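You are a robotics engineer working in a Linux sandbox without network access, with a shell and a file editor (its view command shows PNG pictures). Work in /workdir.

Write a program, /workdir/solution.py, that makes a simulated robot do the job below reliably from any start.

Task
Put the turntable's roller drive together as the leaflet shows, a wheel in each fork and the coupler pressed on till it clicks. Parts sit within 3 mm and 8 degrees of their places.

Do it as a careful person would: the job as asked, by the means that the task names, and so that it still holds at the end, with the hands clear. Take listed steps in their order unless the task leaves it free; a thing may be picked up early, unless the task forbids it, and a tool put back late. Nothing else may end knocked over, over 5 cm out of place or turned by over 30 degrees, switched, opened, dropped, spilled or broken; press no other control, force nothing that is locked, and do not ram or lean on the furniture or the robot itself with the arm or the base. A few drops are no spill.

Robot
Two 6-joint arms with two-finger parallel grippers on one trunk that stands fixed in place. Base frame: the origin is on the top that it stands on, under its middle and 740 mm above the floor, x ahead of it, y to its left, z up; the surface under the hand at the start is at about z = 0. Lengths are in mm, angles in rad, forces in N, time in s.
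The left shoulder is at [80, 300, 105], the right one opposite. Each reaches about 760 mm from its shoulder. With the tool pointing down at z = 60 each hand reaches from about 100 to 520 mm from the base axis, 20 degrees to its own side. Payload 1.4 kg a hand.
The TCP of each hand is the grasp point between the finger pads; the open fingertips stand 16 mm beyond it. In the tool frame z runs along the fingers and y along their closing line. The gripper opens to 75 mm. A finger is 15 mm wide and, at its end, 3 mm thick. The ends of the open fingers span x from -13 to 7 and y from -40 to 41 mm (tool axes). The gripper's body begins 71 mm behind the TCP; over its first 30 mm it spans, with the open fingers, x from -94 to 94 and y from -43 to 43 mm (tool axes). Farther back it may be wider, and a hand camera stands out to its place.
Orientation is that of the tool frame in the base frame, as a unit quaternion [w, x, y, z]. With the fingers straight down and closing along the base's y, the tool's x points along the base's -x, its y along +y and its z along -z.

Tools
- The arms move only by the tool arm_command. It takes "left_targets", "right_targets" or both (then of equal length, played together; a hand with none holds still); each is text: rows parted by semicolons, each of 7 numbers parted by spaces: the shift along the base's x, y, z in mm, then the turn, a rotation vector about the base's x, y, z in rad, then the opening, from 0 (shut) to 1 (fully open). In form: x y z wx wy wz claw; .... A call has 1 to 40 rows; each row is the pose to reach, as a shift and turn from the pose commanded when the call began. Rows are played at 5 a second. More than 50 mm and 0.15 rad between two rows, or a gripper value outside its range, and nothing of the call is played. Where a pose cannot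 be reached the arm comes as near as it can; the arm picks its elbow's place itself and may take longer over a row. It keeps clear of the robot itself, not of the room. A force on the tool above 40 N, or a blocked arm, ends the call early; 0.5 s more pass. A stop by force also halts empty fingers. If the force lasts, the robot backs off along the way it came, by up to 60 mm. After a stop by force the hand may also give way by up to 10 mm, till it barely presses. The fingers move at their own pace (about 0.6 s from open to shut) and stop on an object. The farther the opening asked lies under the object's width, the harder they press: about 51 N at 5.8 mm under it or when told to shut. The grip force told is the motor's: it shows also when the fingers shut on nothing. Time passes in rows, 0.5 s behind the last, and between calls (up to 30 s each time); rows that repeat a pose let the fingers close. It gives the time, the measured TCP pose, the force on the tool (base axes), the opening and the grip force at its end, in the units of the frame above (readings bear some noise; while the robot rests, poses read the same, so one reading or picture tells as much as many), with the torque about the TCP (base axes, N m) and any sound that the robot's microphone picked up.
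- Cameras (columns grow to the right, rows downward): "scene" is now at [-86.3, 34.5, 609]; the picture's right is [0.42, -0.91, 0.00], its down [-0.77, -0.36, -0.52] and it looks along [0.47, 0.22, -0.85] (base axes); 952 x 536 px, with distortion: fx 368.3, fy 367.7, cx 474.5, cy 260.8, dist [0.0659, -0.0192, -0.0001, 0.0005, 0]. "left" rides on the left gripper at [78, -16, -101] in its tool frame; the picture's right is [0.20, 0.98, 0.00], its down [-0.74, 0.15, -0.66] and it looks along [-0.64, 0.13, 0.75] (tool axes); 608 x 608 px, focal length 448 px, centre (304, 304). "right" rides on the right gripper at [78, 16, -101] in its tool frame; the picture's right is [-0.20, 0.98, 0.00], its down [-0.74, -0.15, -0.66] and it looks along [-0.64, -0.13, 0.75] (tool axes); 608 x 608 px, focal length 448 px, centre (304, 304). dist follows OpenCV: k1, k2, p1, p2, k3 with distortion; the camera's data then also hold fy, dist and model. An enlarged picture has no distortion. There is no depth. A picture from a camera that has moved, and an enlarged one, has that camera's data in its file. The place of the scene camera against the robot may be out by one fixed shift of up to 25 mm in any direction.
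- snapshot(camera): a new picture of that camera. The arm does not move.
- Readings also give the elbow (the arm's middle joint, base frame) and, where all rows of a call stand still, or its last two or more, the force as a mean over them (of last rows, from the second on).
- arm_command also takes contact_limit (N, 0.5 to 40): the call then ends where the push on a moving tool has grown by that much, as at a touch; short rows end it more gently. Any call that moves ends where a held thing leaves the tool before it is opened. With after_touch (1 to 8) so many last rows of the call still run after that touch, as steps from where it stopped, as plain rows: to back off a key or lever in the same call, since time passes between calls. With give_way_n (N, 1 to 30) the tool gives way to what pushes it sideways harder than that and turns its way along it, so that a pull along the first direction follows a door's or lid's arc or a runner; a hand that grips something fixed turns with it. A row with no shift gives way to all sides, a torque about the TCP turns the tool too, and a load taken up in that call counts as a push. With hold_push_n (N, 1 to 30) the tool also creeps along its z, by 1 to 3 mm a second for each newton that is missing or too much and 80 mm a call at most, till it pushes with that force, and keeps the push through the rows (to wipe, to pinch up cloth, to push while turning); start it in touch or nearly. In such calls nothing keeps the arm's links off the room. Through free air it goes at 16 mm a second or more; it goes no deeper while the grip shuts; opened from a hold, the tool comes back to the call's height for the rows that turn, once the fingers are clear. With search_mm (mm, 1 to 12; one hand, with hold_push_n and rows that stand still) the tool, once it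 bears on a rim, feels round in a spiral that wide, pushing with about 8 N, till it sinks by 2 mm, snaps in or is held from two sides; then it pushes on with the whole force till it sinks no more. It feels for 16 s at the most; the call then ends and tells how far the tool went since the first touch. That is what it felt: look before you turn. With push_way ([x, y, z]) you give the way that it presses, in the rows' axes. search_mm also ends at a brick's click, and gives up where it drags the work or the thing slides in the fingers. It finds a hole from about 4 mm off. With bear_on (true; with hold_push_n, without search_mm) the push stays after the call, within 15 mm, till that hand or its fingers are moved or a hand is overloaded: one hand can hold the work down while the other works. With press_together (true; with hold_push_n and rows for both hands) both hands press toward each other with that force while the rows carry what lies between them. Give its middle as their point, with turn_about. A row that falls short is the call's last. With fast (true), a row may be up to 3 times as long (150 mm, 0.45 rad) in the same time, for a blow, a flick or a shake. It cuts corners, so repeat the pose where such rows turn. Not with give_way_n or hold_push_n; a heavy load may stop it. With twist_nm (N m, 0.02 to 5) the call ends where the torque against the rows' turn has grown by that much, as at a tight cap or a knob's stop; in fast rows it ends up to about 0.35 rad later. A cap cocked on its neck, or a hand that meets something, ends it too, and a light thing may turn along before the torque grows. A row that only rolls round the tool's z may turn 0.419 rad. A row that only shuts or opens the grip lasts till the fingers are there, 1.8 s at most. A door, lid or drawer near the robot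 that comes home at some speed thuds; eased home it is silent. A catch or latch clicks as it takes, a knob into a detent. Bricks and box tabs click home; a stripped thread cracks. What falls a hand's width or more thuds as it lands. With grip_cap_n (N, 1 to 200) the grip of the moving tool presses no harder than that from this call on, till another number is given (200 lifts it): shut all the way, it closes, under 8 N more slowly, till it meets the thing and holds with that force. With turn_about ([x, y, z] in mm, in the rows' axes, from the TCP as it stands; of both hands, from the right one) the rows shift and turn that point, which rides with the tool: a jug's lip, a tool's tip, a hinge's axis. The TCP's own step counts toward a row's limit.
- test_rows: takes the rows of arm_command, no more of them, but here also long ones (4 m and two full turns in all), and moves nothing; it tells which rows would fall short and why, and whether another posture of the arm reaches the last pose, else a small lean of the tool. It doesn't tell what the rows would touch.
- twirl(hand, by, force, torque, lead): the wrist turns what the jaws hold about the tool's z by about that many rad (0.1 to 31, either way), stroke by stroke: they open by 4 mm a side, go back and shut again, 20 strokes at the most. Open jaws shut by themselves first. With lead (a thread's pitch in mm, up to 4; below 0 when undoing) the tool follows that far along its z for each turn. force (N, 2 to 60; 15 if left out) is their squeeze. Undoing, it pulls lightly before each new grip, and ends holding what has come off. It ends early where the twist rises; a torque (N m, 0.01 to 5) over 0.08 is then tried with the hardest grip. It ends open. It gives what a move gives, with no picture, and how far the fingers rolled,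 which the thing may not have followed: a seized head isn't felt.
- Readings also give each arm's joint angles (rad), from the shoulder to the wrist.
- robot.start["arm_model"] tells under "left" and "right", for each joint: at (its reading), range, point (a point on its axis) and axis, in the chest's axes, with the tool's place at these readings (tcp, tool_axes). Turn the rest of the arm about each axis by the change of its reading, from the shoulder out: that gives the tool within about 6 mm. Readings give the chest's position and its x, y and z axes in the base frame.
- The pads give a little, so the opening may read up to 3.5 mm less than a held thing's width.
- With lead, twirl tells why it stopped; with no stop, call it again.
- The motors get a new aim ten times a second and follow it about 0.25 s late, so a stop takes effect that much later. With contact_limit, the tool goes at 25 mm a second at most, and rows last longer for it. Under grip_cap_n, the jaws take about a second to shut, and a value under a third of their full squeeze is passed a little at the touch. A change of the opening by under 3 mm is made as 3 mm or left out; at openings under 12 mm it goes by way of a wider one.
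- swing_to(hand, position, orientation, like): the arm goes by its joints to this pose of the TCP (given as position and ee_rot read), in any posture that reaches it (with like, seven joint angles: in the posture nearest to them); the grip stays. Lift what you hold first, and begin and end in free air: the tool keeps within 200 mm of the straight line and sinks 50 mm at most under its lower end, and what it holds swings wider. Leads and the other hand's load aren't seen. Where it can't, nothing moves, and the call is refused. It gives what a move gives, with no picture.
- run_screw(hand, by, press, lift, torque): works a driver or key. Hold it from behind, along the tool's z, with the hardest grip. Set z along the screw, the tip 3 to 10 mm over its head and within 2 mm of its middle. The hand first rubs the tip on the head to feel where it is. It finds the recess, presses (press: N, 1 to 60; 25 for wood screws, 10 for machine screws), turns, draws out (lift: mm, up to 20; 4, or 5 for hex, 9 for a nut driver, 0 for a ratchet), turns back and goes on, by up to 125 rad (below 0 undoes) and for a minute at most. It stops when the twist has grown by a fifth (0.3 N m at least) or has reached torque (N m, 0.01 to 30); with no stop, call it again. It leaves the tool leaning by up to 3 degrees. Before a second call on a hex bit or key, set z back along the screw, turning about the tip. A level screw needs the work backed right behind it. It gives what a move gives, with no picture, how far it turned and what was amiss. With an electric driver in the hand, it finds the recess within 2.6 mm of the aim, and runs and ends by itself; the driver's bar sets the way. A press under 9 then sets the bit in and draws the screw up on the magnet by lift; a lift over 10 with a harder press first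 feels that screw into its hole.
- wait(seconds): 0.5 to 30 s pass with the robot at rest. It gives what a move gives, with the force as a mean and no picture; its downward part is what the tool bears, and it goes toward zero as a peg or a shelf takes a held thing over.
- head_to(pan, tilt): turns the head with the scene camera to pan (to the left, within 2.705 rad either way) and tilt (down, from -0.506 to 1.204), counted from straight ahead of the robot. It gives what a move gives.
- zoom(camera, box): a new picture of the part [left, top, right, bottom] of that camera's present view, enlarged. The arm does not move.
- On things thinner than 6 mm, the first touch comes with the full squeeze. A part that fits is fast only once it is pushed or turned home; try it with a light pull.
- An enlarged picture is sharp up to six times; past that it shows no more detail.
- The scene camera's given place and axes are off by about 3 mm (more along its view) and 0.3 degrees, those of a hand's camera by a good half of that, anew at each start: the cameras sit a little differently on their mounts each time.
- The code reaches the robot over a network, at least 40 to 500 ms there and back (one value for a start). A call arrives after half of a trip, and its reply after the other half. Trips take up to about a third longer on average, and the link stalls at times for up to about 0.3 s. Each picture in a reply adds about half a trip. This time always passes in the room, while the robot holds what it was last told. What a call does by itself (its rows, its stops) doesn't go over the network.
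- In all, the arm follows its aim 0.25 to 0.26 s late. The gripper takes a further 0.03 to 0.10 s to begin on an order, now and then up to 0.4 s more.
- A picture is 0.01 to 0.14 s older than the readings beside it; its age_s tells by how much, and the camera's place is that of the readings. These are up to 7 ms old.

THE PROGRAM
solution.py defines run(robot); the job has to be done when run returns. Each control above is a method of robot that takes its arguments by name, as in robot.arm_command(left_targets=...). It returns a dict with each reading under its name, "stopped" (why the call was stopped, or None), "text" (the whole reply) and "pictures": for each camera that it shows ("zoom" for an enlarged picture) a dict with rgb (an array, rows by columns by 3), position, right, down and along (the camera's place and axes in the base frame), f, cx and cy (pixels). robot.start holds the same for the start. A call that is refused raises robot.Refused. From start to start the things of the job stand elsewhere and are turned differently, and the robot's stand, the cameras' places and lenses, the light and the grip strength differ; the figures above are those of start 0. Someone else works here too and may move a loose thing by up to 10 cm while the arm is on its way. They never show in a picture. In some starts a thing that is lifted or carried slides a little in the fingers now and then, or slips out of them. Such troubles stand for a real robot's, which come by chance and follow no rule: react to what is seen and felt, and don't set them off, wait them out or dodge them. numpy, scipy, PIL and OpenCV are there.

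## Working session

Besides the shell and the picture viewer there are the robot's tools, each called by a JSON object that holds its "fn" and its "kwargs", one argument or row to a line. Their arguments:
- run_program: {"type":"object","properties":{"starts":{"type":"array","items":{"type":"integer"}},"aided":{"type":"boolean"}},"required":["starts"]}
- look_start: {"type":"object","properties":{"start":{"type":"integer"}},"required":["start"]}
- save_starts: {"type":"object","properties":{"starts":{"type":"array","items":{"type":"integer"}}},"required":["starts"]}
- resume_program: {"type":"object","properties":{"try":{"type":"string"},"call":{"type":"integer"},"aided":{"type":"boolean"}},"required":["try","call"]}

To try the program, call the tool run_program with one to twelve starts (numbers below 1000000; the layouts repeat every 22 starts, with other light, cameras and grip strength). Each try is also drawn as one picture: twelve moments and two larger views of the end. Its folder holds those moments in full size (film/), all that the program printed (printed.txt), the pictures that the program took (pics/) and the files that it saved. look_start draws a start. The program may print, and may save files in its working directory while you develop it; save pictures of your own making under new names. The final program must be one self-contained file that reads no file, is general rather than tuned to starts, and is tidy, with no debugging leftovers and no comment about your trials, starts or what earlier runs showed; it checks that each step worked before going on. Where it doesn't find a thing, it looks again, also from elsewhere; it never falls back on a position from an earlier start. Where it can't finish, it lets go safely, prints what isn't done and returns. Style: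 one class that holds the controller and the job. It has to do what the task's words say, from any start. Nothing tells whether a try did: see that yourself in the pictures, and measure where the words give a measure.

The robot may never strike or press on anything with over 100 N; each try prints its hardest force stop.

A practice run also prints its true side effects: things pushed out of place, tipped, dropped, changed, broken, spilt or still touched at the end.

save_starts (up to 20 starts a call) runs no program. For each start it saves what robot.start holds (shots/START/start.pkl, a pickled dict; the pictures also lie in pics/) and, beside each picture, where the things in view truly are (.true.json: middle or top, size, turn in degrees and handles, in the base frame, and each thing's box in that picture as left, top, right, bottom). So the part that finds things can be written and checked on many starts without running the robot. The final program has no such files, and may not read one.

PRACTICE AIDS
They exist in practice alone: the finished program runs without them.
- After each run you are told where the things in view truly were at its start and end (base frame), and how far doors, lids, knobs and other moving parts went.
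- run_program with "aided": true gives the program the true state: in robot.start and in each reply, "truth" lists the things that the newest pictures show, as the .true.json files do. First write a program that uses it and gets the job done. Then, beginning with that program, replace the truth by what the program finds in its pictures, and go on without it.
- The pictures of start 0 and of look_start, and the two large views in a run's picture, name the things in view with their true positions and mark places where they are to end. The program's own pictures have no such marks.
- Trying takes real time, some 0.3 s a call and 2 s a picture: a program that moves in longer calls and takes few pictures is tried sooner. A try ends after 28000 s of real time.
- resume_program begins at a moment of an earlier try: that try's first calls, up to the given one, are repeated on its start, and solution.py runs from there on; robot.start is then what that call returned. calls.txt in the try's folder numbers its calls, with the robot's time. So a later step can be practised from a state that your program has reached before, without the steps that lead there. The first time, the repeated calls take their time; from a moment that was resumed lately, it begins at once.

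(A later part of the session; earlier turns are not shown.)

```bash
cd /workdir && cat src/c_arms.py src/d_control.py
```

```text
# ---------------------------------------------------------------- arms

JOINTS = [0, 1, 3, 4, 5, 6]
FRICTION_LAG = np.array([4.5, 10, 9, 9.5, 9, 6]) / 1000        # rad, by which a moving joint trails its command
FULL_OPENING = 75
HOVER = 50

# Obstacles are upright boxes: a pose, the half sizes, and a radius by which the box grows sideways.
MAST = [(shift(z=40), (0, 0, 40), 62), (shift(z=90), (0, 0, 17), 40), (turn("y", -8), (0, 0, 650), 22)]
ARM_BASES = [(shift(60, y, 70), (0, 0, 70), 48) for y in (300, -300)]


def make_arm(start, side):
    """An arm's kinematics and its state.

    A posture is its joint readings plus their estimated errors, `bias`; `trim` is added to commands against sag."""
    model, picture = start["arm_model"][side], start["pictures"][side]
    axes, chest = np.array(model["axis"])[JOINTS], np.array(start["chest position"])
    tool = frame(Rotation.from_quat(np.roll(start[side + "_ee_rot"], -1)).as_matrix(), start[side + "_position"])
    return Record(side=side, axes=axes / norm(axes, axis=1)[:, None], points=np.array(model["point"])[JOINTS] + chest,
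                  zero=np.array(model["at"])[JOINTS], limits=np.array(model["range"])[JOINTS].T,
                  tool=frame(Rotation.from_matrix(np.transpose(model["tool_axes"])).as_matrix(), model["tcp"] + chest),
                  eye=inv(tool) @ camera_pose(picture), calibrated=False,
                  bias=np.zeros(6), trim=np.array([0, -0.004, 0, 0, 0, 0]), doubt=np.eye(6) * np.radians(1.5) ** 2,
                  reading=None, command=None, push=0, width=FULL_OPENING, opening=FULL_OPENING, load=None)


def camera_pose(picture):
    axes = np.transpose([picture["right"], picture["down"], picture["along"]])
    return frame(Rotation.from_matrix(axes).as_matrix(), picture["position"])


def links(arm, postures):
    """How each link has moved from where the arm's model has it."""
    frames = [np.eye(4)]
    for axis, point, change in zip(arm.axes, arm.points, np.transpose(postures - arm.zero)):
        rotation = Rotation.from_rotvec(np.multiply.outer(change, axis)).as_matrix()
        frames.append(frames[-1] @ frame(rotation, point - rotation @ point))
    return frames[1:]


def posture_of(arm):
    return arm.reading + arm.bias


def tool_of(arm, postures=None):
    return links(arm, posture_of(arm) if postures is None else postures)[-1] @ arm.tool


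def jacobian(arm, frames, point):
    """The shift and turn of a point that rides with the tool, for a turn of each joint."""
    columns = []
    for link, axis, pivot in zip(frames, arm.axes, arm.points):
        axis = link[..., :3, :3] @ axis
        columns.append(np.concatenate([np.cross(axis, point - carry(link, pivot[None])[..., 0, :]), axis], -1))
    return np.stack(columns, -1)


def solve(arm, tools, postures=None):
    """Postures for a stack of tool poses, and by how much each falls short (a degree counts as 3.5 mm)."""
    low, high = arm.limits + arm.bias + [[0.03], [-0.03]]
    if postures is None:
        out = carry(tools, np.array([[-44.0, 0, 0]]))[:, 0] - arm.points[0]
        bearing = np.arctan2(out[:, 1], out[:, 0])
        roll = (np.arctan2(-tools[:, 0, 1], tools[:, 1, 1]) - bearing + np.pi) % (2 * np.pi) - np.pi
        postures = np.c_[-bearing, np.tile([0.5, 1.5, 1.1, np.pi / 2], (len(tools), 1)), roll]
    scale = np.r_[1, 1, 1, 200, 200, 200]
    for _ in range(15):
        postures = np.clip(postures, low, high)
        frames = links(arm, postures)
        now = frames[-1] @ arm.tool
        miss = difference(tools, now) * scale
        if np.abs(miss).max() < 0.02:
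            break
        slopes = jacobian(arm, frames, now[:, :3, 3]) * scale[:, None]
        back = np.swapaxes(slopes, 1, 2)
        step = np.linalg.solve(back @ slopes + 10 * np.eye(6), back @ miss[..., None])[..., 0]
        postures = postures + step / np.maximum(1, np.abs(step).max(1, keepdims=True) / 0.5)
    return np.clip(postures, low, high), norm(miss, axis=1)


def miss_of(arm, goal, leeway):
    """How far the pinch is from its goal, in units of the leeway along the tool's axes."""
    pinch = tool_of(arm) @ PINCH
    miss = difference(goal @ PINCH, pinch)
    return np.hypot(norm(miss[:3] @ pinch[:3, :3] / leeway), norm(miss[3:]) / 0.06)


def arm_spheres(arm, postures):
    """Spheres that cover the gripper's body, its camera, the wrist and the forearm: centres and radii."""
    frames = links(arm, postures)
    hand = np.array([(x, y, -86, 26) for x in (-72, -44, -16) for y in (-24, 24)]
                    + [(-44, 0, -125, 33), (-44, 0, -165, 33), (30, 0, -108, 14), (*arm.eye[:3, 3], 19)])
    forearm = arm.points[2] + np.outer([0.2, 0.45, 0.7, 1], arm.points[3] - arm.points[2])
    centres = [carry(frames[5] @ arm.tool, hand[:, :3]), carry(frames[3], arm.points[4:5] + 12 * arm.axes[4]),
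               carry(frames[2], forearm)]
    return np.concatenate(centres, -2), np.r_[hand[:, 3], 38, 70, 60, 50, 42]


def finger_points(opening):
    """Points along the fingers' edges, in the tool's frame."""
    corners = np.vstack(fingers(opening))
    return np.unique(np.vstack([corners] + [piece[-4:] * share + piece[-8:-4] * (1 - share)
                                            for piece in fingers(opening) for share in (0.33, 0.67)]), axis=0)


def gaps(points, obstacles):
    """Each point's distance from the nearest obstacle."""
    nearest = np.inf
    for pose, half, radius in obstacles:
        beyond = np.maximum(np.abs((points - pose[:3, 3]) @ pose[:3, :3]) - half, 0)
        sideways = np.maximum(np.hypot(beyond[..., 0], beyond[..., 1]) - radius, 0)
        nearest = np.minimum(nearest, np.hypot(sideways, beyond[..., 2]))
    return nearest


def skew(kind, held):
    """By how many degrees a part, posed in the tool's frame, is turned from the way in which it is best held."""
    return angle(np.abs(held[..., 0, 0]) if kind is WHEEL else -held[..., 2, 2])


def lean(tools):
    return angle(-tools[..., 2, 2])


STEPS = [(GUIDE, 0), (WHEEL, 0), (WHEEL, 1), (WHEEL, 2), (COUPLER, 0)]
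MOST_PUSH = 31


class Assembler:
    """The controller and the job. A step that goes wrong raises RuntimeError and is tried afresh."""

    def __init__(self, robot):
        self.robot = robot
        self.arms = [make_arm(robot.start, side) for side in ("left", "right")]
        self.main = self.arms[0]
        self.white = {}
        for camera, picture in robot.start["pictures"].items():
            warm, green, _ = colours(cv2.blur(picture["rgb"], (5, 5)))
            known, tint = (warm < np.percentile(warm, 20), 0.58) if camera == "scene" else (np.s_[540:600, 150:500], 0.06)
            self.white[camera] = np.median(warm[known]) + tint, np.median(green[known])
        self.scene_error = np.eye(4)
        self.plinth = self.leaflet = self.guide = None
        self.seated, self.clicked, self.setback = {}, False, False
        self.read(robot.start)

    # ------------------------------------------------------------ moving

    def read(self, reply):
        for arm in self.arms:
            arm.reading = np.array(reply[arm.side + "_joint angles"])[JOINTS]
            arm.width, arm.push = reply[arm.side + "_grip_width"], reply[arm.side + "_wrist_force"][2]
        for sound in re.findall("snap|click|pop", str(reply.get("heard"))):
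            self.clicked = sound != "pop"

    def send(self, arm, rows, **options):
        """Plays rows of shifts and turns, and checks that the arm went on to their end with what it held."""
        text = "; ".join(" ".join(f"{value:.5f}" for value in (*row, arm.opening / FULL_OPENING)) for row in rows)
        reply = self.robot.arm_command(**{arm.side + "_targets": text}, **options)
        self.read(reply)
        if reply["stopped"]:
            arm.command = None
            self.read(self.robot.wait(seconds=1))
        if arm.load and arm.width < arm.load.kind.width - 8:
            name, arm.load, arm.command = arm.load.kind.name, None, None
            raise RuntimeError(f"the {name} slipped out of the fingers")
        if reply["stopped"]:
            raise RuntimeError(f"the {arm.side} arm was stopped: {reply['stopped']}")

    def drive(self, arm, postures):
        """Commands these postures, one a row. Rows count from the last command, which a swing sets when unknown."""
        if arm.command is None:
            here = tool_of(arm, arm.reading)
            self.read(self.robot.swing_to(
                hand=arm.side, position=here[:3, 3].tolist(), like=np.insert(arm.reading, 2, 0).tolist(),
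                orientation=np.roll(Rotation.from_matrix(here[:3, :3]).as_quat(), 1).tolist()))
            arm.command = solve(arm, here[None], arm.reading[None])[0][0]
        for first in range(0, len(postures), 40):
            commands = postures[first:first + 40] - arm.bias + arm.trim
            self.send(arm, difference(tool_of(arm, commands), tool_of(arm, arm.command)))
            arm.command = commands[-1]

    def follow(self, arm, postures, pace=12):
        """Moves through the postures at `pace` mm a row. Each joint's command leads it by what friction holds back."""
        path = [posture_of(arm)]
        for posture in postures:
            step = difference(tool_of(arm, posture), tool_of(arm, path[-1]))
            rows = max(norm(step[:3]) / pace, norm(step[3:]) / 0.08, np.abs(posture - path[-1]).max() / 0.08)
            path += list(np.linspace(path[-1], posture, int(rows) + 2)[1:])
        self.drive(arm, path[1:] + np.clip(np.diff(path, axis=0) / 0.001, -1, 1) * FRICTION_LAG)

    def posture_for(self, arm, goal):
        postures, short = solve(arm, goal[None], posture_of(arm)[None])
        if short[0] > 10:
            raise RuntimeError(f"the {arm.side} arm cannot reach its goal")
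        return postures[0]

    def ease(self, arm, goal):
        """A slow, short move with a slight tremor that dies away, so that friction leaves no joint short of its aim.

        Returns what the joints still lack."""
        end = self.posture_for(arm, goal)
        rows = int(norm((goal - tool_of(arm))[:3, 3]) / 0.8) + 1
        path = np.vstack([np.linspace(posture_of(arm), end, rows + 1)[1:], np.tile(end, (11, 1))])
        tremor = np.r_[np.full(rows, 2.8), np.linspace(2.8, 0.3, 10), 0] * (-1) ** np.arange(rows + 11)
        self.drive(arm, path + np.outer(tremor, FRICTION_LAG * (1, 1, -1, 1, 1, 1)))
        return end - posture_of(arm)

    def reach(self, arm, goal, leeway):
        """A straight move through free air, eased in if the readings put the pinch outside the leeway of its goal."""
        if miss_of(arm, goal, (4, 4, 4)) > 1:
            self.follow(arm, [self.posture_for(arm, goal)])
        if miss_of(arm, goal, leeway) > 1:
            lack = self.ease(arm, goal)
            arm.trim = np.clip(arm.trim + 0.5 * lack, -0.02, 0.02)

    def rise(self, arm, height):
        self.follow(arm, solve(arm, shift(z=[height]) @ tool_of(arm), posture_of(arm)[None])[0])

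    def grip(self, arm, opening, **options):
        arm.opening = opening
        self.send(arm, np.zeros((2, 6)), **options)

    # ------------------------------------------------------------ planning

    def crowding(self, arm, postures, opening, passing=False):
        """How near the arm comes to things in each posture: 0 with room to spare, 1 in touch."""
        tips = finger_points(opening)
        obstacles = MAST + ARM_BASES + [(shift(z=22 * passing - 500), (2000, 2000, 500), 0)]
        if self.plinth is not None:
            base = shift(*self.plinth[:2, 3]) @ turn("z", heading(self.plinth))
            obstacles += [(base, (115, 115, FLOOR), 0), (base, (0, 0, FLOOR + 25), 12)]
            obstacles += [(base, (0, 0, FLOOR + 22), 110), (base, (0, 0, FLOOR + 34), 20)] * passing
        if self.leaflet is not None:
            obstacles.append((self.leaflet @ turn("y", 30) @ shift(60, 0, 152), (65, 215, 157), 0))
        for other in self.arms:
            if other is not arm:
                obstacles += [(shift(*centre), (0, 0, radius), radius)
                              for centre, radius in zip(*arm_spheres(other, posture_of(other)))]
        if arm.load and passing:
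            tips = np.vstack([tips, carry(arm.load.held, np.vstack(solids_of(arm.load.kind))[::7])])
        centres, radii = arm_spheres(arm, postures)
        margins = 16 if passing else np.interp(tips[:, 2], (-30, 10), (12, 2))
        return np.maximum((1 - gaps(carry(tool_of(arm, postures), tips), obstacles) / margins).max(1),
                          (1 - (gaps(centres, obstacles) - radii) / 26).max(1)).clip(0)

    def rate(self, arm, tools, opening, hover=HOVER):
        """How awkward it is to come down on each tool pose (infinite if impossible), and the postures above them."""
        low, short = solve(arm, tools)
        high, short_above = solve(arm, shift(z=hover) @ tools, low)
        costs = np.full(len(tools), np.inf)
        fine = (short < 0.5) & (short_above < 10)
        if fine.any():
            low = low[fine]
            play = np.abs(low[:, None] - arm.bias - arm.limits).min((1, 2))
            crowd = self.crowding(arm, np.vstack([low, high[fine]]), opening).reshape(2, -1).max(0)
            cost = lean(tools[fine]) ** 2 / 20 + 60 * crowd ** 2 + 200 * (0.2 - play).clip(0) + low[:, 5] ** 2
            costs[fine] = np.where((crowd < 0.62) & (play > 0.06), cost, np.inf)
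        return costs, high

    def travel(self, arm, goal):
        """Goes to a posture by the shortest clear route, rising and drawing the hand in as far as that takes."""
        ends = np.array([posture_of(arm), goal])
        tools = tool_of(arm, ends)
        out = carry(tools, np.array([[-44.0, 0, -165]]))[:, 0] - arm.points[0]
        radii = norm(out[:, :2], axis=1)
        routes = []
        for extra, radius, rolls in product((0, 20, 45, 75), (1000, 320, 250, 190), ((0, 1), (0, 0), (1, 1))):
            up = shift(z=np.maximum(tools[:, 2, 3], tools[:, 2, 3].min() + extra) - tools[:, 2, 3]) @ tools
            inward = np.minimum(radius / radii - 1, 0)
            routes.append(np.vstack([up, shift(*(out[:, :2] * inward[:, None]).T) @ up]))
        count = len(routes)
        vias = solve(arm, np.vstack(routes), np.tile(ends, (2 * count, 1)))[0].reshape(count, 4, 6)
        vias[1::3, 3, 5], vias[2::3, 2, 5] = vias[1::3, 2, 5], vias[2::3, 3, 5]
        corners = np.concatenate([np.tile(ends[0], (count, 1, 1)), vias[:, [0, 2, 3, 1]], np.tile(goal, (count, 1, 1))], 1)
        shares = np.r_[np.linspace(0, 1, 3)[1:], np.linspace(1, 2, 7)[1:], np.linspace(2, 3, 13)[1:],
                       np.linspace(3, 4, 7)[1:], np.linspace(4, 5, 3)[1:]]
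        blend = np.array([np.interp(shares, range(6), row) for row in np.eye(6)]).T
        paths = (blend @ corners).reshape(-1, 6)
        poses = tool_of(arm, paths)
        poses[:, 2, 3] = (tool_of(arm, corners.reshape(-1, 6))[:, 2, 3].reshape(count, 6) @ blend.T).ravel()
        paths = solve(arm, poses, paths)[0].reshape(count, -1, 6)
        crowd = self.crowding(arm, paths[:, 1:-2].reshape(-1, 6), arm.width, passing=True).reshape(count, -1).max(1)
        length = np.abs(np.diff(corners, axis=1)) @ (1, 1, 1, 0.5, 0.5, 0.3)
        best = np.argmin(length.sum(1) + 12 * crowd ** 2)
        if crowd[best] > 0.85:
            raise RuntimeError(f"the {arm.side} arm has no clear route")
        route = [ends[0]]
        for posture in paths[best]:
            if np.abs(posture - route[-1]).max() > 0.04:
                route.append(posture)
        self.follow(arm, route[1:-1] + [goal], pace=18 if arm.load else 35)

    def park(self, arm, bearing=0):
        """Draws the hand in, on a bearing in degrees that counts outward from straight ahead."""
        spot = shift(*arm.points[0, :2]) @ turn("z", [bearing * np.sign(arm.points[0, 1])]) @ shift(190, 0, 125)
        goal = solve(arm, spot @ DOWN)[0][0]
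        if np.abs(goal - posture_of(arm)).max() > 0.1:
            self.travel(arm, goal)
```

```bash
cd /workdir && cat src/e_seeing.py
```

```text
    # ------------------------------------------------------------ looking

    def picture(self, arm=None, box=None):
        """A view from an arm's camera, in which its fingers count as hiding things, or else from the scene camera."""
        camera = arm.side if arm else "scene"
        reply = self.robot.zoom(camera=camera, box=box) if box else self.robot.snapshot(camera=camera)
        picture = reply["pictures"]["zoom" if box else camera]
        if not arm:
            return make_view(picture, self.scene_error @ camera_pose(picture), self.white[camera])
        view = make_view(picture, tool_of(arm) @ arm.eye, self.white[camera])
        view = without(view, [block((-40, 40), (19, 40), (50,))], view.camera, 0)
        return without(view, fingers(arm.width), tool_of(arm)) if arm.calibrated else view

    def close_up(self, view, arm, place, radius):
        """An enlarged view of what lies within the radius of a place in the view."""
        size = np.array(view.hidden.shape[::-1])
        half = np.clip(radius * magnification(view, shift(*place)), size[1] / 12, size[1] / 2) * size / size[1]
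        middle = project(view, place) - view.middle
        middle = middle * (1 + view.bulge * (middle ** 2).sum() / view.focal ** 2) + view.middle
        middle = np.clip(middle, half, size - half)
        return self.picture(arm, [int(value) for value in (*(middle - half), *(middle + half))])

    def calibrate(self, arm):
        """Finds where the hand's camera truly sits, from its view of the open fingers."""
        tool, view = tool_of(arm), self.picture(arm)
        views = [view, self.close_up(view, arm, carry(tool, np.array([[-5.0, 0, 0]]))[0], 50)]
        seen, support = fit(views, Record(skin=[("black", fingers(arm.width))]), tool, 2, 0.1, reach=4)
        if support < 0.4:
            raise RuntimeError(f"the {arm.side} camera does not make out the fingers")
        arm.eye, arm.calibrated = inv(seen) @ tool @ arm.eye, True

    def learn(self, arm, pose, too_high, spread):
        """Corrects the joint readings by a thing that is known to lie level; returns the correction for its pose.

        `spread` tells how exactly its height (mm) and its slopes about its own x and y (degrees) were measured."""
        before = tool_of(arm)
        slopes = jacobian(arm, links(arm, posture_of(arm)), pose[:3, 3])
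        slopes = np.vstack([slopes[2], pose[:3, :2].T @ slopes[3:]])
        miss = np.r_[-too_high, pose[:3, :2].T @ np.cross(pose[:3, 2], (0, 0, 1))]
        doubt = arm.doubt + np.eye(6) * np.radians(0.1) ** 2
        noise = np.diag(np.r_[spread[0], np.radians(spread[1:])] ** 2)
        gain = doubt @ slopes.T @ inv(slopes @ doubt @ slopes.T + noise)
        arm.bias, arm.doubt = arm.bias + gain @ miss, doubt - gain @ slopes @ doubt
        return tool_of(arm) @ inv(before)

    def see_plinth(self, arm, search=False):
        """Measures the plinth, and the guide on it, with the hand's camera; returns the view."""
        view = self.picture(arm)
        bare = without(view, solids_of(arm.load.kind), tool_of(arm) @ arm.load.held, 3) if arm.load else view
        pose, support = (self.plinth, 0) if search else fit([bare], PLINTH, self.plinth, 4, 1.5, reach=4)
        if support < 0.55:
            trials = match(bare, PLINTH, shift(z=np.arange(-15, 16, 5)) @ self.plinth, 40, 2.5)[:3]
            pose, support = max((fit([bare], PLINTH, trial, 8, 4, reach=8) for trial in trials), key=lambda r: r[1])
            if support < 0.45:
                self.plinth = None
                raise RuntimeError("the plinth is not where it was seen")
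        correction = self.learn(arm, pose, pose[2, 3] - FLOOR, (0.3, 0.15, 0.15))
        view.camera = bare.camera = correction @ view.camera
        self.plinth = correction @ pose
        return view

    def supports(self, view):
        """The plinth's top and the table, each with a view in which all else is hidden, the seated parts too."""
        if self.leaflet is not None:
            view = without(view, solids_of(LEAFLET), self.leaflet, 8)
        for (kind, _), seat in self.seated.items():
            if kind != GUIDE.name:
                view = without(view, [lathe((14, -12), (14, 12))], shift(*(self.plinth @ seat)[:3, 3]), 2)
        top = shadow(view, solids_of(PLINTH)[2:], self.plinth)
        return [(FLOOR, Record(**{**vars(view), "hidden": view.hidden | (1 - top)})),
                (0, Record(**{**vars(view), "hidden": view.hidden | top}))]

    def spot(self, kind, view, arm=None, near=None):
        """The pose of a loose part of that kind in the view, or None."""
        places = [place for level, part in self.supports(view) for place in blobs(part, kind, level)[:4 if level == 0 else 2]]
        if near is not None:
            places = sorted((place for place in places if norm(place[:2] - near[:2]) < 150),
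                            key=lambda place: norm(place[:2] - near[:2]))
        for place in places:
            close = self.close_up(view, arm, place, kind.reach + 20)
            pose, support = recognise(close, kind, place, place[2] - 10, 12)
            taken = [self.plinth @ seat for (name, _), seat in self.seated.items() if name == kind.name]
            if support > 0.62 and all(norm((pose - seat)[:2, 3]) > 24 for seat in taken):
                return pose
        return None

    def survey(self, pan):
        """The scene camera's view, with the head turned that far toward the working arm's side."""
        self.read(self.robot.head_to(pan=pan * np.sign(self.main.points[0, 1]), tilt=1.05))
        return self.picture()

    def lookouts(self):
        """Views, and the arms that take them. The working hand goes wherever the most table is still unseen."""
        arm, other = sorted(self.arms, key=lambda arm: arm is not self.main)
        span = norm(TABLE_GRID[..., :2] - arm.points[0, :2], axis=-1)
        open_ground = gaps(TABLE_GRID, ARM_BASES + MAST + [
            (self.plinth, (115, 115, 50), 15), (self.leaflet @ shift(200), (200, 210, 50), 15)]) > 0
        bare = np.zeros(span.shape, np.uint8)
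        for count in range(10):
            if count or self.setback:
                view = self.picture(arm)
                yield view, arm
                bare |= bare_table(view, 380)
            self.park(other, -45 * (count % 6 > 2))
            for pan in (0.3, -0.55, 0.9) if count % 3 == 0 else (0.3,):
                view = self.survey(pan)
                yield view, None
                bare |= bare_table(view)
            table = cv2.fillConvexPoly(bare * 0, cv2.convexHull(cv2.findNonZero(np.uint8(room_in(bare) > 30))), 1)
            worth = cv2.GaussianBlur(np.float32(open_ground * table * (1 - bare)), (0, 0), 45 / CELL)
            worth *= (room_in(table) > 70) * (span > 120) * (span < 450)
            worth /= 400 + norm(TABLE_GRID[..., :2] - tool_of(arm)[:2, 3], axis=-1)
            place = TABLE_GRID.reshape(-1, 3)[worth.argmax()]
            open_ground &= norm(TABLE_GRID - place, axis=-1) > 80
            try:
                self.look_at(arm, place[:2])
            except RuntimeError as trouble:
                print(trouble)

    def look_at(self, arm, place):
        """Brings the hand to where its camera looks down on a place."""
        self.visit(arm, pairs(shift(*place, 105), turn("z", np.arange(0, 360, 15))) @ shift(-20) @ DOWN, 25)

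    def find_plinth(self):
        """Finds the plinth and the leaflet behind it, and has the nearer arm take a close look."""
        for bearing, pan in product((None, 0, -45), (0.3, -0.3)):
            for arm in self.arms if bearing is not None else ():
                self.park(arm, bearing)
            view = self.survey(pan)
            trials = [pose for y in (-280, 0, 280) for pose in match(view, PLINTH, resting(PLINTH, 300, y, FLOOR), 150, 6)[:2]]
            pose, support = max((fit([view], PLINTH, trial, 25, (0.3, 0.3, 8), reach=8) for trial in trials), key=lambda r: r[1])
            if support > 0.55:
                break
        else:
            raise RuntimeError("the plinth is not to be seen")
        drop = shift(z=FLOOR - pose[2, 3])
        self.scene_error, view.camera, pose = drop @ self.scene_error, drop @ view.camera, drop @ pose
        bare = without(view, solids_of(PLINTH), pose, 5)
        trials = [trial for y in (-80, 40, 160) for trial in
                  match(bare, LEAFLET, shift(pose[0, 3] + 190, pose[1, 3] + y) @ turn("z", np.arange(-60, 61, 6)), 66, 6)[:2]]
        self.leaflet = max((fit([bare], LEAFLET, trial, (10, 30, 0.5), (0.3, 0.3, 5), reach=8) for trial in trials),
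                           key=lambda r: r[1])[0]
        self.plinth = pose = pose @ turn("z", 90 * round((heading(self.leaflet) - heading(pose)) / 90))
        arm = self.main = min(self.arms, key=lambda arm: norm(arm.points[0, :2] - pose[:2, 3]))
        self.look_at(arm, pose[:2, 3])
        if not arm.calibrated:
            self.calibrate(arm)
        self.see_plinth(arm, search=True)
        slip = shift(*(self.plinth - pose)[:2, 3])
        self.scene_error, self.leaflet = slip @ self.scene_error, slip @ self.leaflet

    def find(self, kind):
        """Looks for a loose part, with the scene camera and then with the hands' cameras."""
        for view, arm in self.lookouts():
            pose = self.spot(kind, view, arm)
            if pose is not None:
                ray, height = pose[:3, 3] - view.camera[:3, 3], underside(kind, pose)
                return shift(*(ray * (FLOOR * (height > FLOOR / 2) - height) / ray[2])) @ pose
        raise RuntimeError(f"no loose {kind.name} is to be seen")
```

```bash
cd /workdir && cat src/f_job.py; cat dev/hooks.py
```

```text
    # ------------------------------------------------------------ handling

    def visit(self, arm, tools, hover=HOVER, extra=0):
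        """Travels to above the least awkward of the tool poses; returns which it is."""
        costs, postures = self.rate(arm, tools, arm.width, hover)
        best = np.argmin(costs + extra)
        if np.isinf((costs + extra)[best]):
            raise RuntimeError(f"the {arm.side} arm has no clear posture for its next step")
        self.travel(arm, postures[best])
        return best

    def seats(self, kind, number):
        """The poses that a part may end in."""
        if kind is WHEEL:
            return self.plinth @ self.guide @ THIRDS[number] @ shift(79.95, 0, -2) @ kind.likeness
        return self.plinth @ (shift(z=13) if kind is GUIDE else shift(z=23) @ turn("z", -90)) @ kind.likeness

    def plan_grasp(self, arm, kind, pose, seats):
        """The least awkward grasp: its cost, the tool's pose in the part's frame, and the posture above it."""
        holds = pairs(turn(kind.axis, np.arange(0, 360, 10)), turn("y", np.arange(-180, 180, 7.5))) @ DOWN @ inv(PINCH)
        pose = shift(z=max(0, -underside(kind, pose))) @ pose
        tools = pose @ holds
        lift = (underside(kind, pose) + kind.tip_floor - carry(tools, finger_points(kind.width + 12))[..., 2].min(1)).clip(0)
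        keep = (lean(tools) < 48) & (np.abs(tools[:, 2, 1]) < 0.37) & (lift < 5)
        tools = shift(z=lift[keep]) @ tools[keep]
        holds = inv(pose) @ tools
        costs, postures = self.rate(arm, tools, kind.width + 12)
        costs += 3 * lift[keep] + skew(kind, inv(holds)) ** 2 / 20 + 40 * np.abs(tools[:, 2, 1])
        costs += 2 * np.abs(postures[:, 5] - posture_of(arm)[5])
        if arm is self.main:
            onward = self.rate(arm, pairs(seats, holds), kind.width)[0].reshape(len(seats), -1).min(0)
            costs += np.minimum(onward, 50)
        best = np.argmin(costs)
        return costs[best], holds[best], postures[best]

    def descend(self, arm, aim, stages):
        """Comes down toward the tool pose that `aim` measures anew after each move, and returns that pose.

        A stage is a height over the pose and the leeway allowed there."""
        goal = aim()
        for height, leeway in stages:
            for attempt in range(10):
                if miss_of(arm, shift(z=height) @ goal, leeway) < 1 + attempt / 8:
                    break
                self.reach(arm, shift(z=height) @ goal, leeway)
                goal = aim()
            else:
                raise RuntimeError("the hand does not come to its mark")
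        return goal

    def settle(self, arm, kind, pose):
        """Puts a part's measured pose into its usual form, and learns from it if it lies plainly on the table."""
        if kind is WHEEL:
            pose = squared(pose, (0, 0, 1))
        if angle(pose[2, 2]) < 9 and abs(underside(kind, pose)) < 20:
            pose = self.learn(arm, pose, underside(kind, pose), kind.spread) @ pose
        return pose

    def pick(self, arm, kind, pose, seats):
        """Grasps the part that was seen at that pose, and lifts it."""
        self.grip(arm, kind.width + 14 if arm.calibrated else FULL_OPENING)
        for _ in range(4):
            cost, hold, posture = self.plan_grasp(arm, kind, pose, seats)
            if np.isinf(cost):
                raise RuntimeError(f"the {arm.side} hand has no way to grasp the {kind.name}")
            self.travel(arm, posture)
            if not arm.calibrated:
                self.calibrate(arm)
                self.grip(arm, kind.width + 14)
            view = self.picture(arm)
            pose = self.spot(kind, view, arm, near=pose[:3, 3])
            if pose is None:
                raise RuntimeError(f"the {kind.name} is no longer where it was seen")
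            pose = self.settle(arm, kind, pose)
            cost, hold, posture = self.plan_grasp(arm, kind, pose, seats)
            if np.isfinite(cost) and np.abs(posture - posture_of(arm)).max() < 0.2:
                break
        else:
            raise RuntimeError(f"the hand does not come over the {kind.name}")

        def aim():
            nonlocal pose
            view.camera = tool_of(arm) @ arm.eye
            pose, support = fit([self.close_up(view, arm, pose[:3, 3], kind.reach + 10)], kind, pose, 3, 2)
            if support < 0.6:
                raise RuntimeError(f"the {kind.name} is no longer where it was seen")
            pose = self.settle(arm, kind, pose)
            return pose @ hold

        self.descend(arm, aim, ((22, (4, 4, 5)), (0, (1.8, 2.5, 1.3))))
        held = inv(tool_of(arm)) @ pose
        self.grip(arm, 0, grip_cap_n=kind.squeeze)
        if abs(arm.width - kind.width + 1) > 4:
            raise RuntimeError(f"the fingers did not close on the {kind.name}")
        arm.load = Record(kind=kind, held=shift(y=-held[1, 3]) @ held)
        self.rise(arm, 42)
        self.see_load(arm, view)

    def see_load(self, arm, view):
        """Measures how the part now lies in the fingers; returns the enlarged view of it."""
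        kind, tool = arm.load.kind, tool_of(arm)
        view.camera = tool @ arm.eye
        pose = tool @ arm.load.held
        close = self.close_up(view, arm, pose[:3, 3], kind.reach + 12)
        best = fit([close], kind, pose, (2, 0.3, 2) if kind is WHEEL else 2, 3, reach=2)
        if best[1] < 0.7:
            trials = tool @ pairs(shift(*block((-4, 0, 4), (0,), (-3, 0, 3, 6)).T) @ PINCH, turn("y", [-20, 0, 20]))
            trials = trials @ inv(PINCH) @ arm.load.held
            best = max([best] + [fit([close], kind, trial, 3, 8) for trial in match(close, kind, trials, 0, 2)[:5]],
                       key=lambda r: r[1])
        if best[1] < 0.5:
            raise RuntimeError(f"the {kind.name} is not to be made out in the fingers")
        arm.load.held = inv(tool) @ best[0]
        if kind is WHEEL:
            arm.load.held = squared(arm.load.held, (0, 0, -1))
        return close

    def release(self, arm):
        """Opens the fingers a little and rises clear."""
        opening, arm.load = arm.load.kind.width + 10, None
        self.grip(arm, opening)
        self.rise(arm, 48)

    def set_down(self, arm):
        """Stands the held part, as upright as the arm allows, on a bare spot that suits the main arm."""
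        kind = arm.load.kind
        room, spots = room_in(bare_table(self.survey(0.3)))[::10, ::10], TABLE_GRID[::10, ::10]
        fuss = (np.abs(norm(spots[..., :2] - self.main.points[0, :2], axis=-1) - 330) / 6
                + norm(spots[..., :2] - tool_of(arm)[:2, 3], axis=-1) / 15 + (kind.reach + 70 - room).clip(0) / 2)
        order = np.argsort(np.where(room > kind.reach + 25, fuss, np.inf), axis=None)[:25]
        spots, fuss = spots.reshape(-1, 3)[order], fuss.ravel()[order]
        poses = pairs(shift(*spots.T) @ shift(z=-underside(kind, np.eye(4))), turn("z", np.arange(0, 360, 30)))
        onward = self.rate(self.main, poses @ DOWN @ inv(PINCH), kind.width + 12)[0].reshape(len(spots), -1)
        onward = np.minimum(onward, np.roll(onward, 6, 1)) if kind is WHEEL else np.tile(onward.min(1)[:, None], 12)
        tools = poses @ inv(arm.load.held)
        goal = tools[self.visit(arm, tools, 40, (onward + fuss[:, None]).ravel())]
        self.reach(arm, shift(z=10) @ goal, (3, 3, 3))
        self.follow(arm, solve(arm, shift(z=[-3]) @ goal, posture_of(arm)[None])[0], pace=4)
        self.release(arm)

    def fetch(self, kind, seats):
        """Ends with a part of that kind held squarely in the main hand, by way of the table if need be."""
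        for _ in range(5):
            pose = self.find(kind)
            if kind is WHEEL:
                pose = squared(pose, (0, 0, 1))
            arm = min(self.arms, key=lambda arm: self.plan_grasp(arm, kind, pose, seats)[0] + 70 * (arm is not self.main))
            if arm is not self.main:
                self.park(self.main)
            self.pick(arm, kind, pose, seats)
            if arm is self.main and skew(kind, arm.load.held) < 17:
                return
            self.set_down(arm)
            self.park(arm)
        raise RuntimeError(f"the {kind.name} does not come squarely into the hand")

    def see_guide(self, views):
        """Measures how the guide lies on the floor of the dish, where it may have turned about the boss."""
        def measure(guess):
            return fit(views, GUIDE, guess, (1.5, 1.5, 0.001), (0.001, 0.001, 3), reach=4)

        pose, support = measure(self.plinth @ self.guide)
        if support < 0.7:
            trials = match(views[0], GUIDE, self.plinth @ self.guide @ turn("z", np.arange(-57, 60, 3)), 0, 2)
            pose, support = max([(pose, support)] + [measure(trial) for trial in trials[:2]], key=lambda r: r[1])
        if support < 0.45:
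            raise RuntimeError("the roller guide is not where it was put")
        self.guide = inv(self.plinth) @ pose

    def insert(self, kind, number):
        """Brings the held part to its seat and lets go of it there."""
        arm = self.main
        which = self.visit(arm, self.seats(kind, number) @ inv(arm.load.held))

        def aim():
            view = self.see_plinth(arm)
            close = self.see_load(arm, view)
            if kind is WHEEL:
                self.see_guide([without(part, solids_of(kind), tool_of(arm) @ arm.load.held) for part in (view, close)])
            return self.seats(kind, number)[which] @ inv(arm.load.held)

        brink = kind.stages[-1][0]
        for x, y in ((0, 0), (0, 0), (0.8, 0), (-0.8, 0), (0, 0.8), (0, -0.8)):
            goal = self.descend(arm, lambda: aim() @ shift(x, y), kind.stages[-1:] if x or y else kind.stages)
            if self.sinks(arm, goal, brink - 8, 2.5) and self.sinks(arm, goal, 0, 3.5):
                if kind is not COUPLER or self.press(arm, goal):
                    return self.release(arm)
            self.follow(arm, [self.posture_for(arm, shift(z=brink + 1) @ goal)])
        raise RuntimeError(f"the {kind.name} does not go into its place")

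    def sinks(self, arm, goal, height, leeway):
        """Eases the hand down to a height over the goal, and tells whether it got there."""
        self.ease(arm, shift(z=height) @ goal)
        return (tool_of(arm) - goal)[2, 3] < height + leeway

    def press(self, arm, goal):
        """Pushes the coupler down, a little harder each time, then takes the push off; tells whether it clicked."""
        self.clicked = False
        postures = solve(arm, shift(z=-np.arange(0, 70, 1.5)) @ goal, np.tile(posture_of(arm), (47, 1)))[0]
        for row in range(2, len(postures), 2):
            self.drive(arm, postures[row - 1:row + 1])
            if self.clicked or arm.push > MOST_PUSH:
                break
        self.drive(arm, postures[row::-2])
        return self.clicked

    def check(self, kind, number):
        """Looks from where the hand is whether the part sits in its place, and keeps a note of it."""
        arm = self.main
        self.seated.pop((kind.name, number), None)
        view = self.see_plinth(arm)
        if kind is WHEEL:
            self.see_guide([view])
        seat = self.seats(kind, number)[0]
        close = self.close_up(view, arm, seat[:3, 3], kind.reach + 15)
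        pose, support = fit([close], kind, seat, 2, 4)
        off = inv(seat) @ pose
        if support < 0.45 or norm(off[:3, 3]) > 2 or skew(kind, DOWN @ off) > 6:
            raise RuntimeError(f"the {kind.name} does not sit in its place")
        if kind is GUIDE:
            self.guide = shift(z=13) @ turn("z", heading(inv(self.plinth) @ pose))
        self.seated[kind.name, number] = inv(self.plinth) @ pose

    def withdraw(self):
        """Raises the hands from wherever they were stopped. A coupler that has clicked home stays there."""
        for arm in self.arms:
            if arm.load and arm.load.kind is COUPLER and self.clicked:
                self.release(arm)
            if tool_of(arm)[2, 3] < 100:
                self.rise(arm, min(50, 110 - tool_of(arm)[2, 3]))

    def empty_hands(self):
        for arm in self.arms:
            if arm.load:
                self.set_down(arm)

    # ------------------------------------------------------------ the job

    def undone(self):
        return [(kind, number) for kind, number in STEPS
                if not (self.clicked if kind is COUPLER else (kind.name, number) in self.seated)]

    def next_step(self):
        """Fits the next part or, when all are on, looks the wheels over once more; tells whether the job is done."""
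        self.withdraw()
        if self.plinth is None:
            self.find_plinth()
        self.empty_hands()
        for kind, number in self.undone()[:1]:
            self.fetch(kind, self.seats(kind, number))
            self.insert(kind, number)
            if kind is not COUPLER:
                self.check(kind, number)
            return False
        for number in range(3):
            self.visit(self.main, self.seats(WHEEL, number) @ DOWN @ inv(PINCH), 60)
            self.check(WHEEL, number)
        return True

    def run(self):
        for arm in self.arms:
            self.park(arm, np.degrees(-arm.reading[0]) * np.sign(arm.points[0, 1]))
        for _ in range(20):
            try:
                if self.next_step():
                    break
                self.setback = False
            except (RuntimeError, self.robot.Refused) as trouble:
                print(trouble)
                self.setback = True
        self.withdraw()
        self.empty_hands()
        self.park(self.main)
        for kind, number in self.undone():
            print(f"Not done: the {kind.name} {number + 1} is not in its place.")


def run(robot):
    Assembler(robot).run()


# ======== development hooks (not part of the final program)
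import os, time, traceback, pickle
np.set_printoptions(precision=2, suppress=True, linewidth=220)
LOG = open('log.txt', 'w', buffering=1); os.makedirs('ov', exist_ok=True)
STATE = Record(n=0, t=0, call=0, pic=0, truth=None, t0=time.time())
MAXTROUBLE = 5
def log(*a): print('[%d %.0fs]' % (STATE.call, STATE.t), *a, file=LOG)
def pz(T): return '%s h%.1f t%s' % (T[:3, 3], heading(T), np.degrees(T[:2, 2]))
_fit, _make_view = fit, make_view
def make_view(picture, camera, white):
    v = _make_view(picture, camera, white); v.call = STATE.call; j = STATE.job
    CAMS[v.call] = dict(camera=camera, white=white, plinth=j.plinth, guide=j.guide, leaflet=j.leaflet, arms={a.side: (tool_of(a), a.width, a.load and (a.load.kind.name, a.load.held)) for a in j.arms})
    return v
CAMS = {}
def overlay(views, kind, pose, tag):
    ims = []
    for v in views:
        im = np.ascontiguousarray(np.clip((v.rgb[..., ::-1] / 255.) ** .7 * 290, 0, 255).astype('uint8'))
        im[v.hidden > 0] = im[v.hidden > 0] * .8 + (40, 0, 0)
        for tone, pts, _ in outline(v, kind, pose, 3):
            for u in project(v, carry(pose, pts)): cv2.circle(im, tuple(np.int32(u * 16)), 10, (0, 255, 0), -1, cv2.LINE_AA, 4)
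        cv2.putText(im, tag, (5, 20), 0, .6, (0, 255, 255), 2); ims.append(im)
    cv2.imwrite('ov/%04d_%s.jpg' % (views[-1].call, getattr(kind, 'name', 'fingers').split()[-1]), np.hstack(ims))
BEST = {}
def fit(views, kind, pose, *a, **k):
    out = _fit(views, kind, pose, *a, **k); name = getattr(kind, 'name', 'fingers')
    key = (views[-1].call, name)
    if out[1] > BEST.get(key, -1):
        BEST[key] = out[1]; overlay(views, kind, out[0], '%d %s %.2f' % (key[0], name, out[1]))
        d = difference(out[0], pose)
        if out[1] > .25: log('   fit', name, '%.2f' % out[1], pz(out[0]), 'moved', d[:3], np.degrees(d[3:]))
    return out
class Spy:
    def __init__(s, r): s.r = r; s.start = r.start; s.Refused = r.Refused
    def __getattr__(s, name):
        def call(**k):
            STATE.call += 1
            try: r = getattr(s.r, name)(**k)
            except s.Refused as e: log('REFUSED', name, e); raise
            STATE.t = r.get('time_s', STATE.t)
            if r.get('truth'):
                STATE.truth = r['truth']; th = r['truth']['things'] if isinstance(r['truth'], dict) else r['truth']
                txt = ' '.join('%s%s%d/%d' % (t['name'].split()[-1][:3], [int(x) for x in t['centre']], t['yaw'], t['tilt']) for t in th if t['name'] not in ('leaflet', 'wheel rest'))
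                if name == 'snapshot': log('   TRUTH', txt)
            extra = [l for l in r['text'].split('\n') if l and not l.startswith(('time_s', 'left_', 'right_', 'chest', 'head pan', 'left joints', 'right joints'))] if name not in ('snapshot', 'zoom') else []
            if extra or r.get('stopped'): log('   REPLY', name, r.get('stopped'), extra)
            STATE.last = r if 'time_s' in r else getattr(STATE, 'last', None)
            return r
        return call
def wrap(name, show=None):
    f = getattr(Assembler, name)
    def g(self, *a, **k):
        if not show: log(name, *[getattr(x, 'side', None) or getattr(x, 'name', None) or (x if np.isscalar(x) else '') for x in a])
        try: r = f(self, *a, **k)
        except RuntimeError as e:
            if not getattr(e, 'seen', 0):
                log('!! TROUBLE in', name, e); e.seen = 1; STATE.n += 1
                if STATE.n > MAXTROUBLE: raise KeyboardInterrupt
            raise
        if show: show(self, r, *a, **k)
        return r
    setattr(Assembler, name, g)
for n in ('park', 'find_plinth', 'find', 'pick', 'release', 'set_down', 'fetch', 'insert', 'press', 'calibrate', 'descend', 'withdraw', 'look_at', 'check'): wrap(n)
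def show_ease(self, r, arm, goal):
    log('   ease', arm.side[0], 'err', (inv(goal @ PINCH) @ tool_of(arm) @ PINCH)[:3, 3] * [1, 1, -1], 'dq', (-r * 1e3).round(0), 'trim', (arm.trim * 1e3).round(0), 'F', STATE.last[arm.side + '_wrist_force'])
wrap('ease', show_ease)
def show_follow(self, r, arm, postures, pace=30):
    d = difference(tool_of(arm) @ PINCH, tool_of(arm, np.array(postures[-1])) @ PINCH)
    log('   follow', arm.side[0], (tool_of(arm) @ PINCH)[:3, 3], 'err', d[:3], 'dq', ((posture_of(arm) - postures[-1]) * 1e3).round(0), 'F', STATE.last[arm.side + '_wrist_force'], 'w', arm.width)
wrap('follow', show_follow)
wrap('grip', lambda self, r, arm, o, **k: log('grip', arm.side, o, '->', arm.width, STATE.last[arm.side + '_gripper_force']))
wrap('plan_grasp', lambda self, r, arm, kind, pose, seats: log('   plan', arm.side, 'cost %.1f' % r[0], 'lean %.0f' % lean(pose @ r[1]), 'q', r[2]))
wrap('see_load', lambda self, r, arm, view: log('   held', arm.load.held[:3, 3], np.degrees(difference(arm.load.held @ DOWN, np.eye(4))[3:]), 'skew %.1f' % skew(arm.load.kind, arm.load.held)))
wrap('see_plinth', lambda self, r, arm, **k: log('   bias', np.degrees(arm.bias), 'plinth', pz(self.plinth)))
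wrap('check', lambda self, r, kind, n: log('SEATED', kind.name, n, 'guide h%.1f' % heading(self.guide)))
wrap('press', lambda self, r, arm, goal: log('PRESSED', r, 'F', arm.push))
wrap('sinks', lambda self, r, arm, goal, h, l: log('SINKS', h, r, '%.1f' % (tool_of(arm) - goal)[2, 3]))
_descend = Assembler.descend
def descend(self, arm, aim, stages):
    def aim2():
        g = aim(); log('   AIM', (inv(g @ PINCH) @ tool_of(arm) @ PINCH)[:3, 3] * [1, 1, -1], np.degrees(difference(tool_of(arm), g)[3:])); return g
    return _descend(self, arm, aim2, stages)
Assembler.descend = descend
def run(robot):
    job = Assembler(Spy(robot)); STATE.job = job
    try: job.run()
    except KeyboardInterrupt: print('dev stop')
    except Exception: log(traceback.format_exc()); raise
    finally:
        pickle.dump(CAMS, open('cams.pkl', 'wb')); log('END real %.0f s, cpu %.0f' % (time.time() - STATE.t0, time.process_time()))
```

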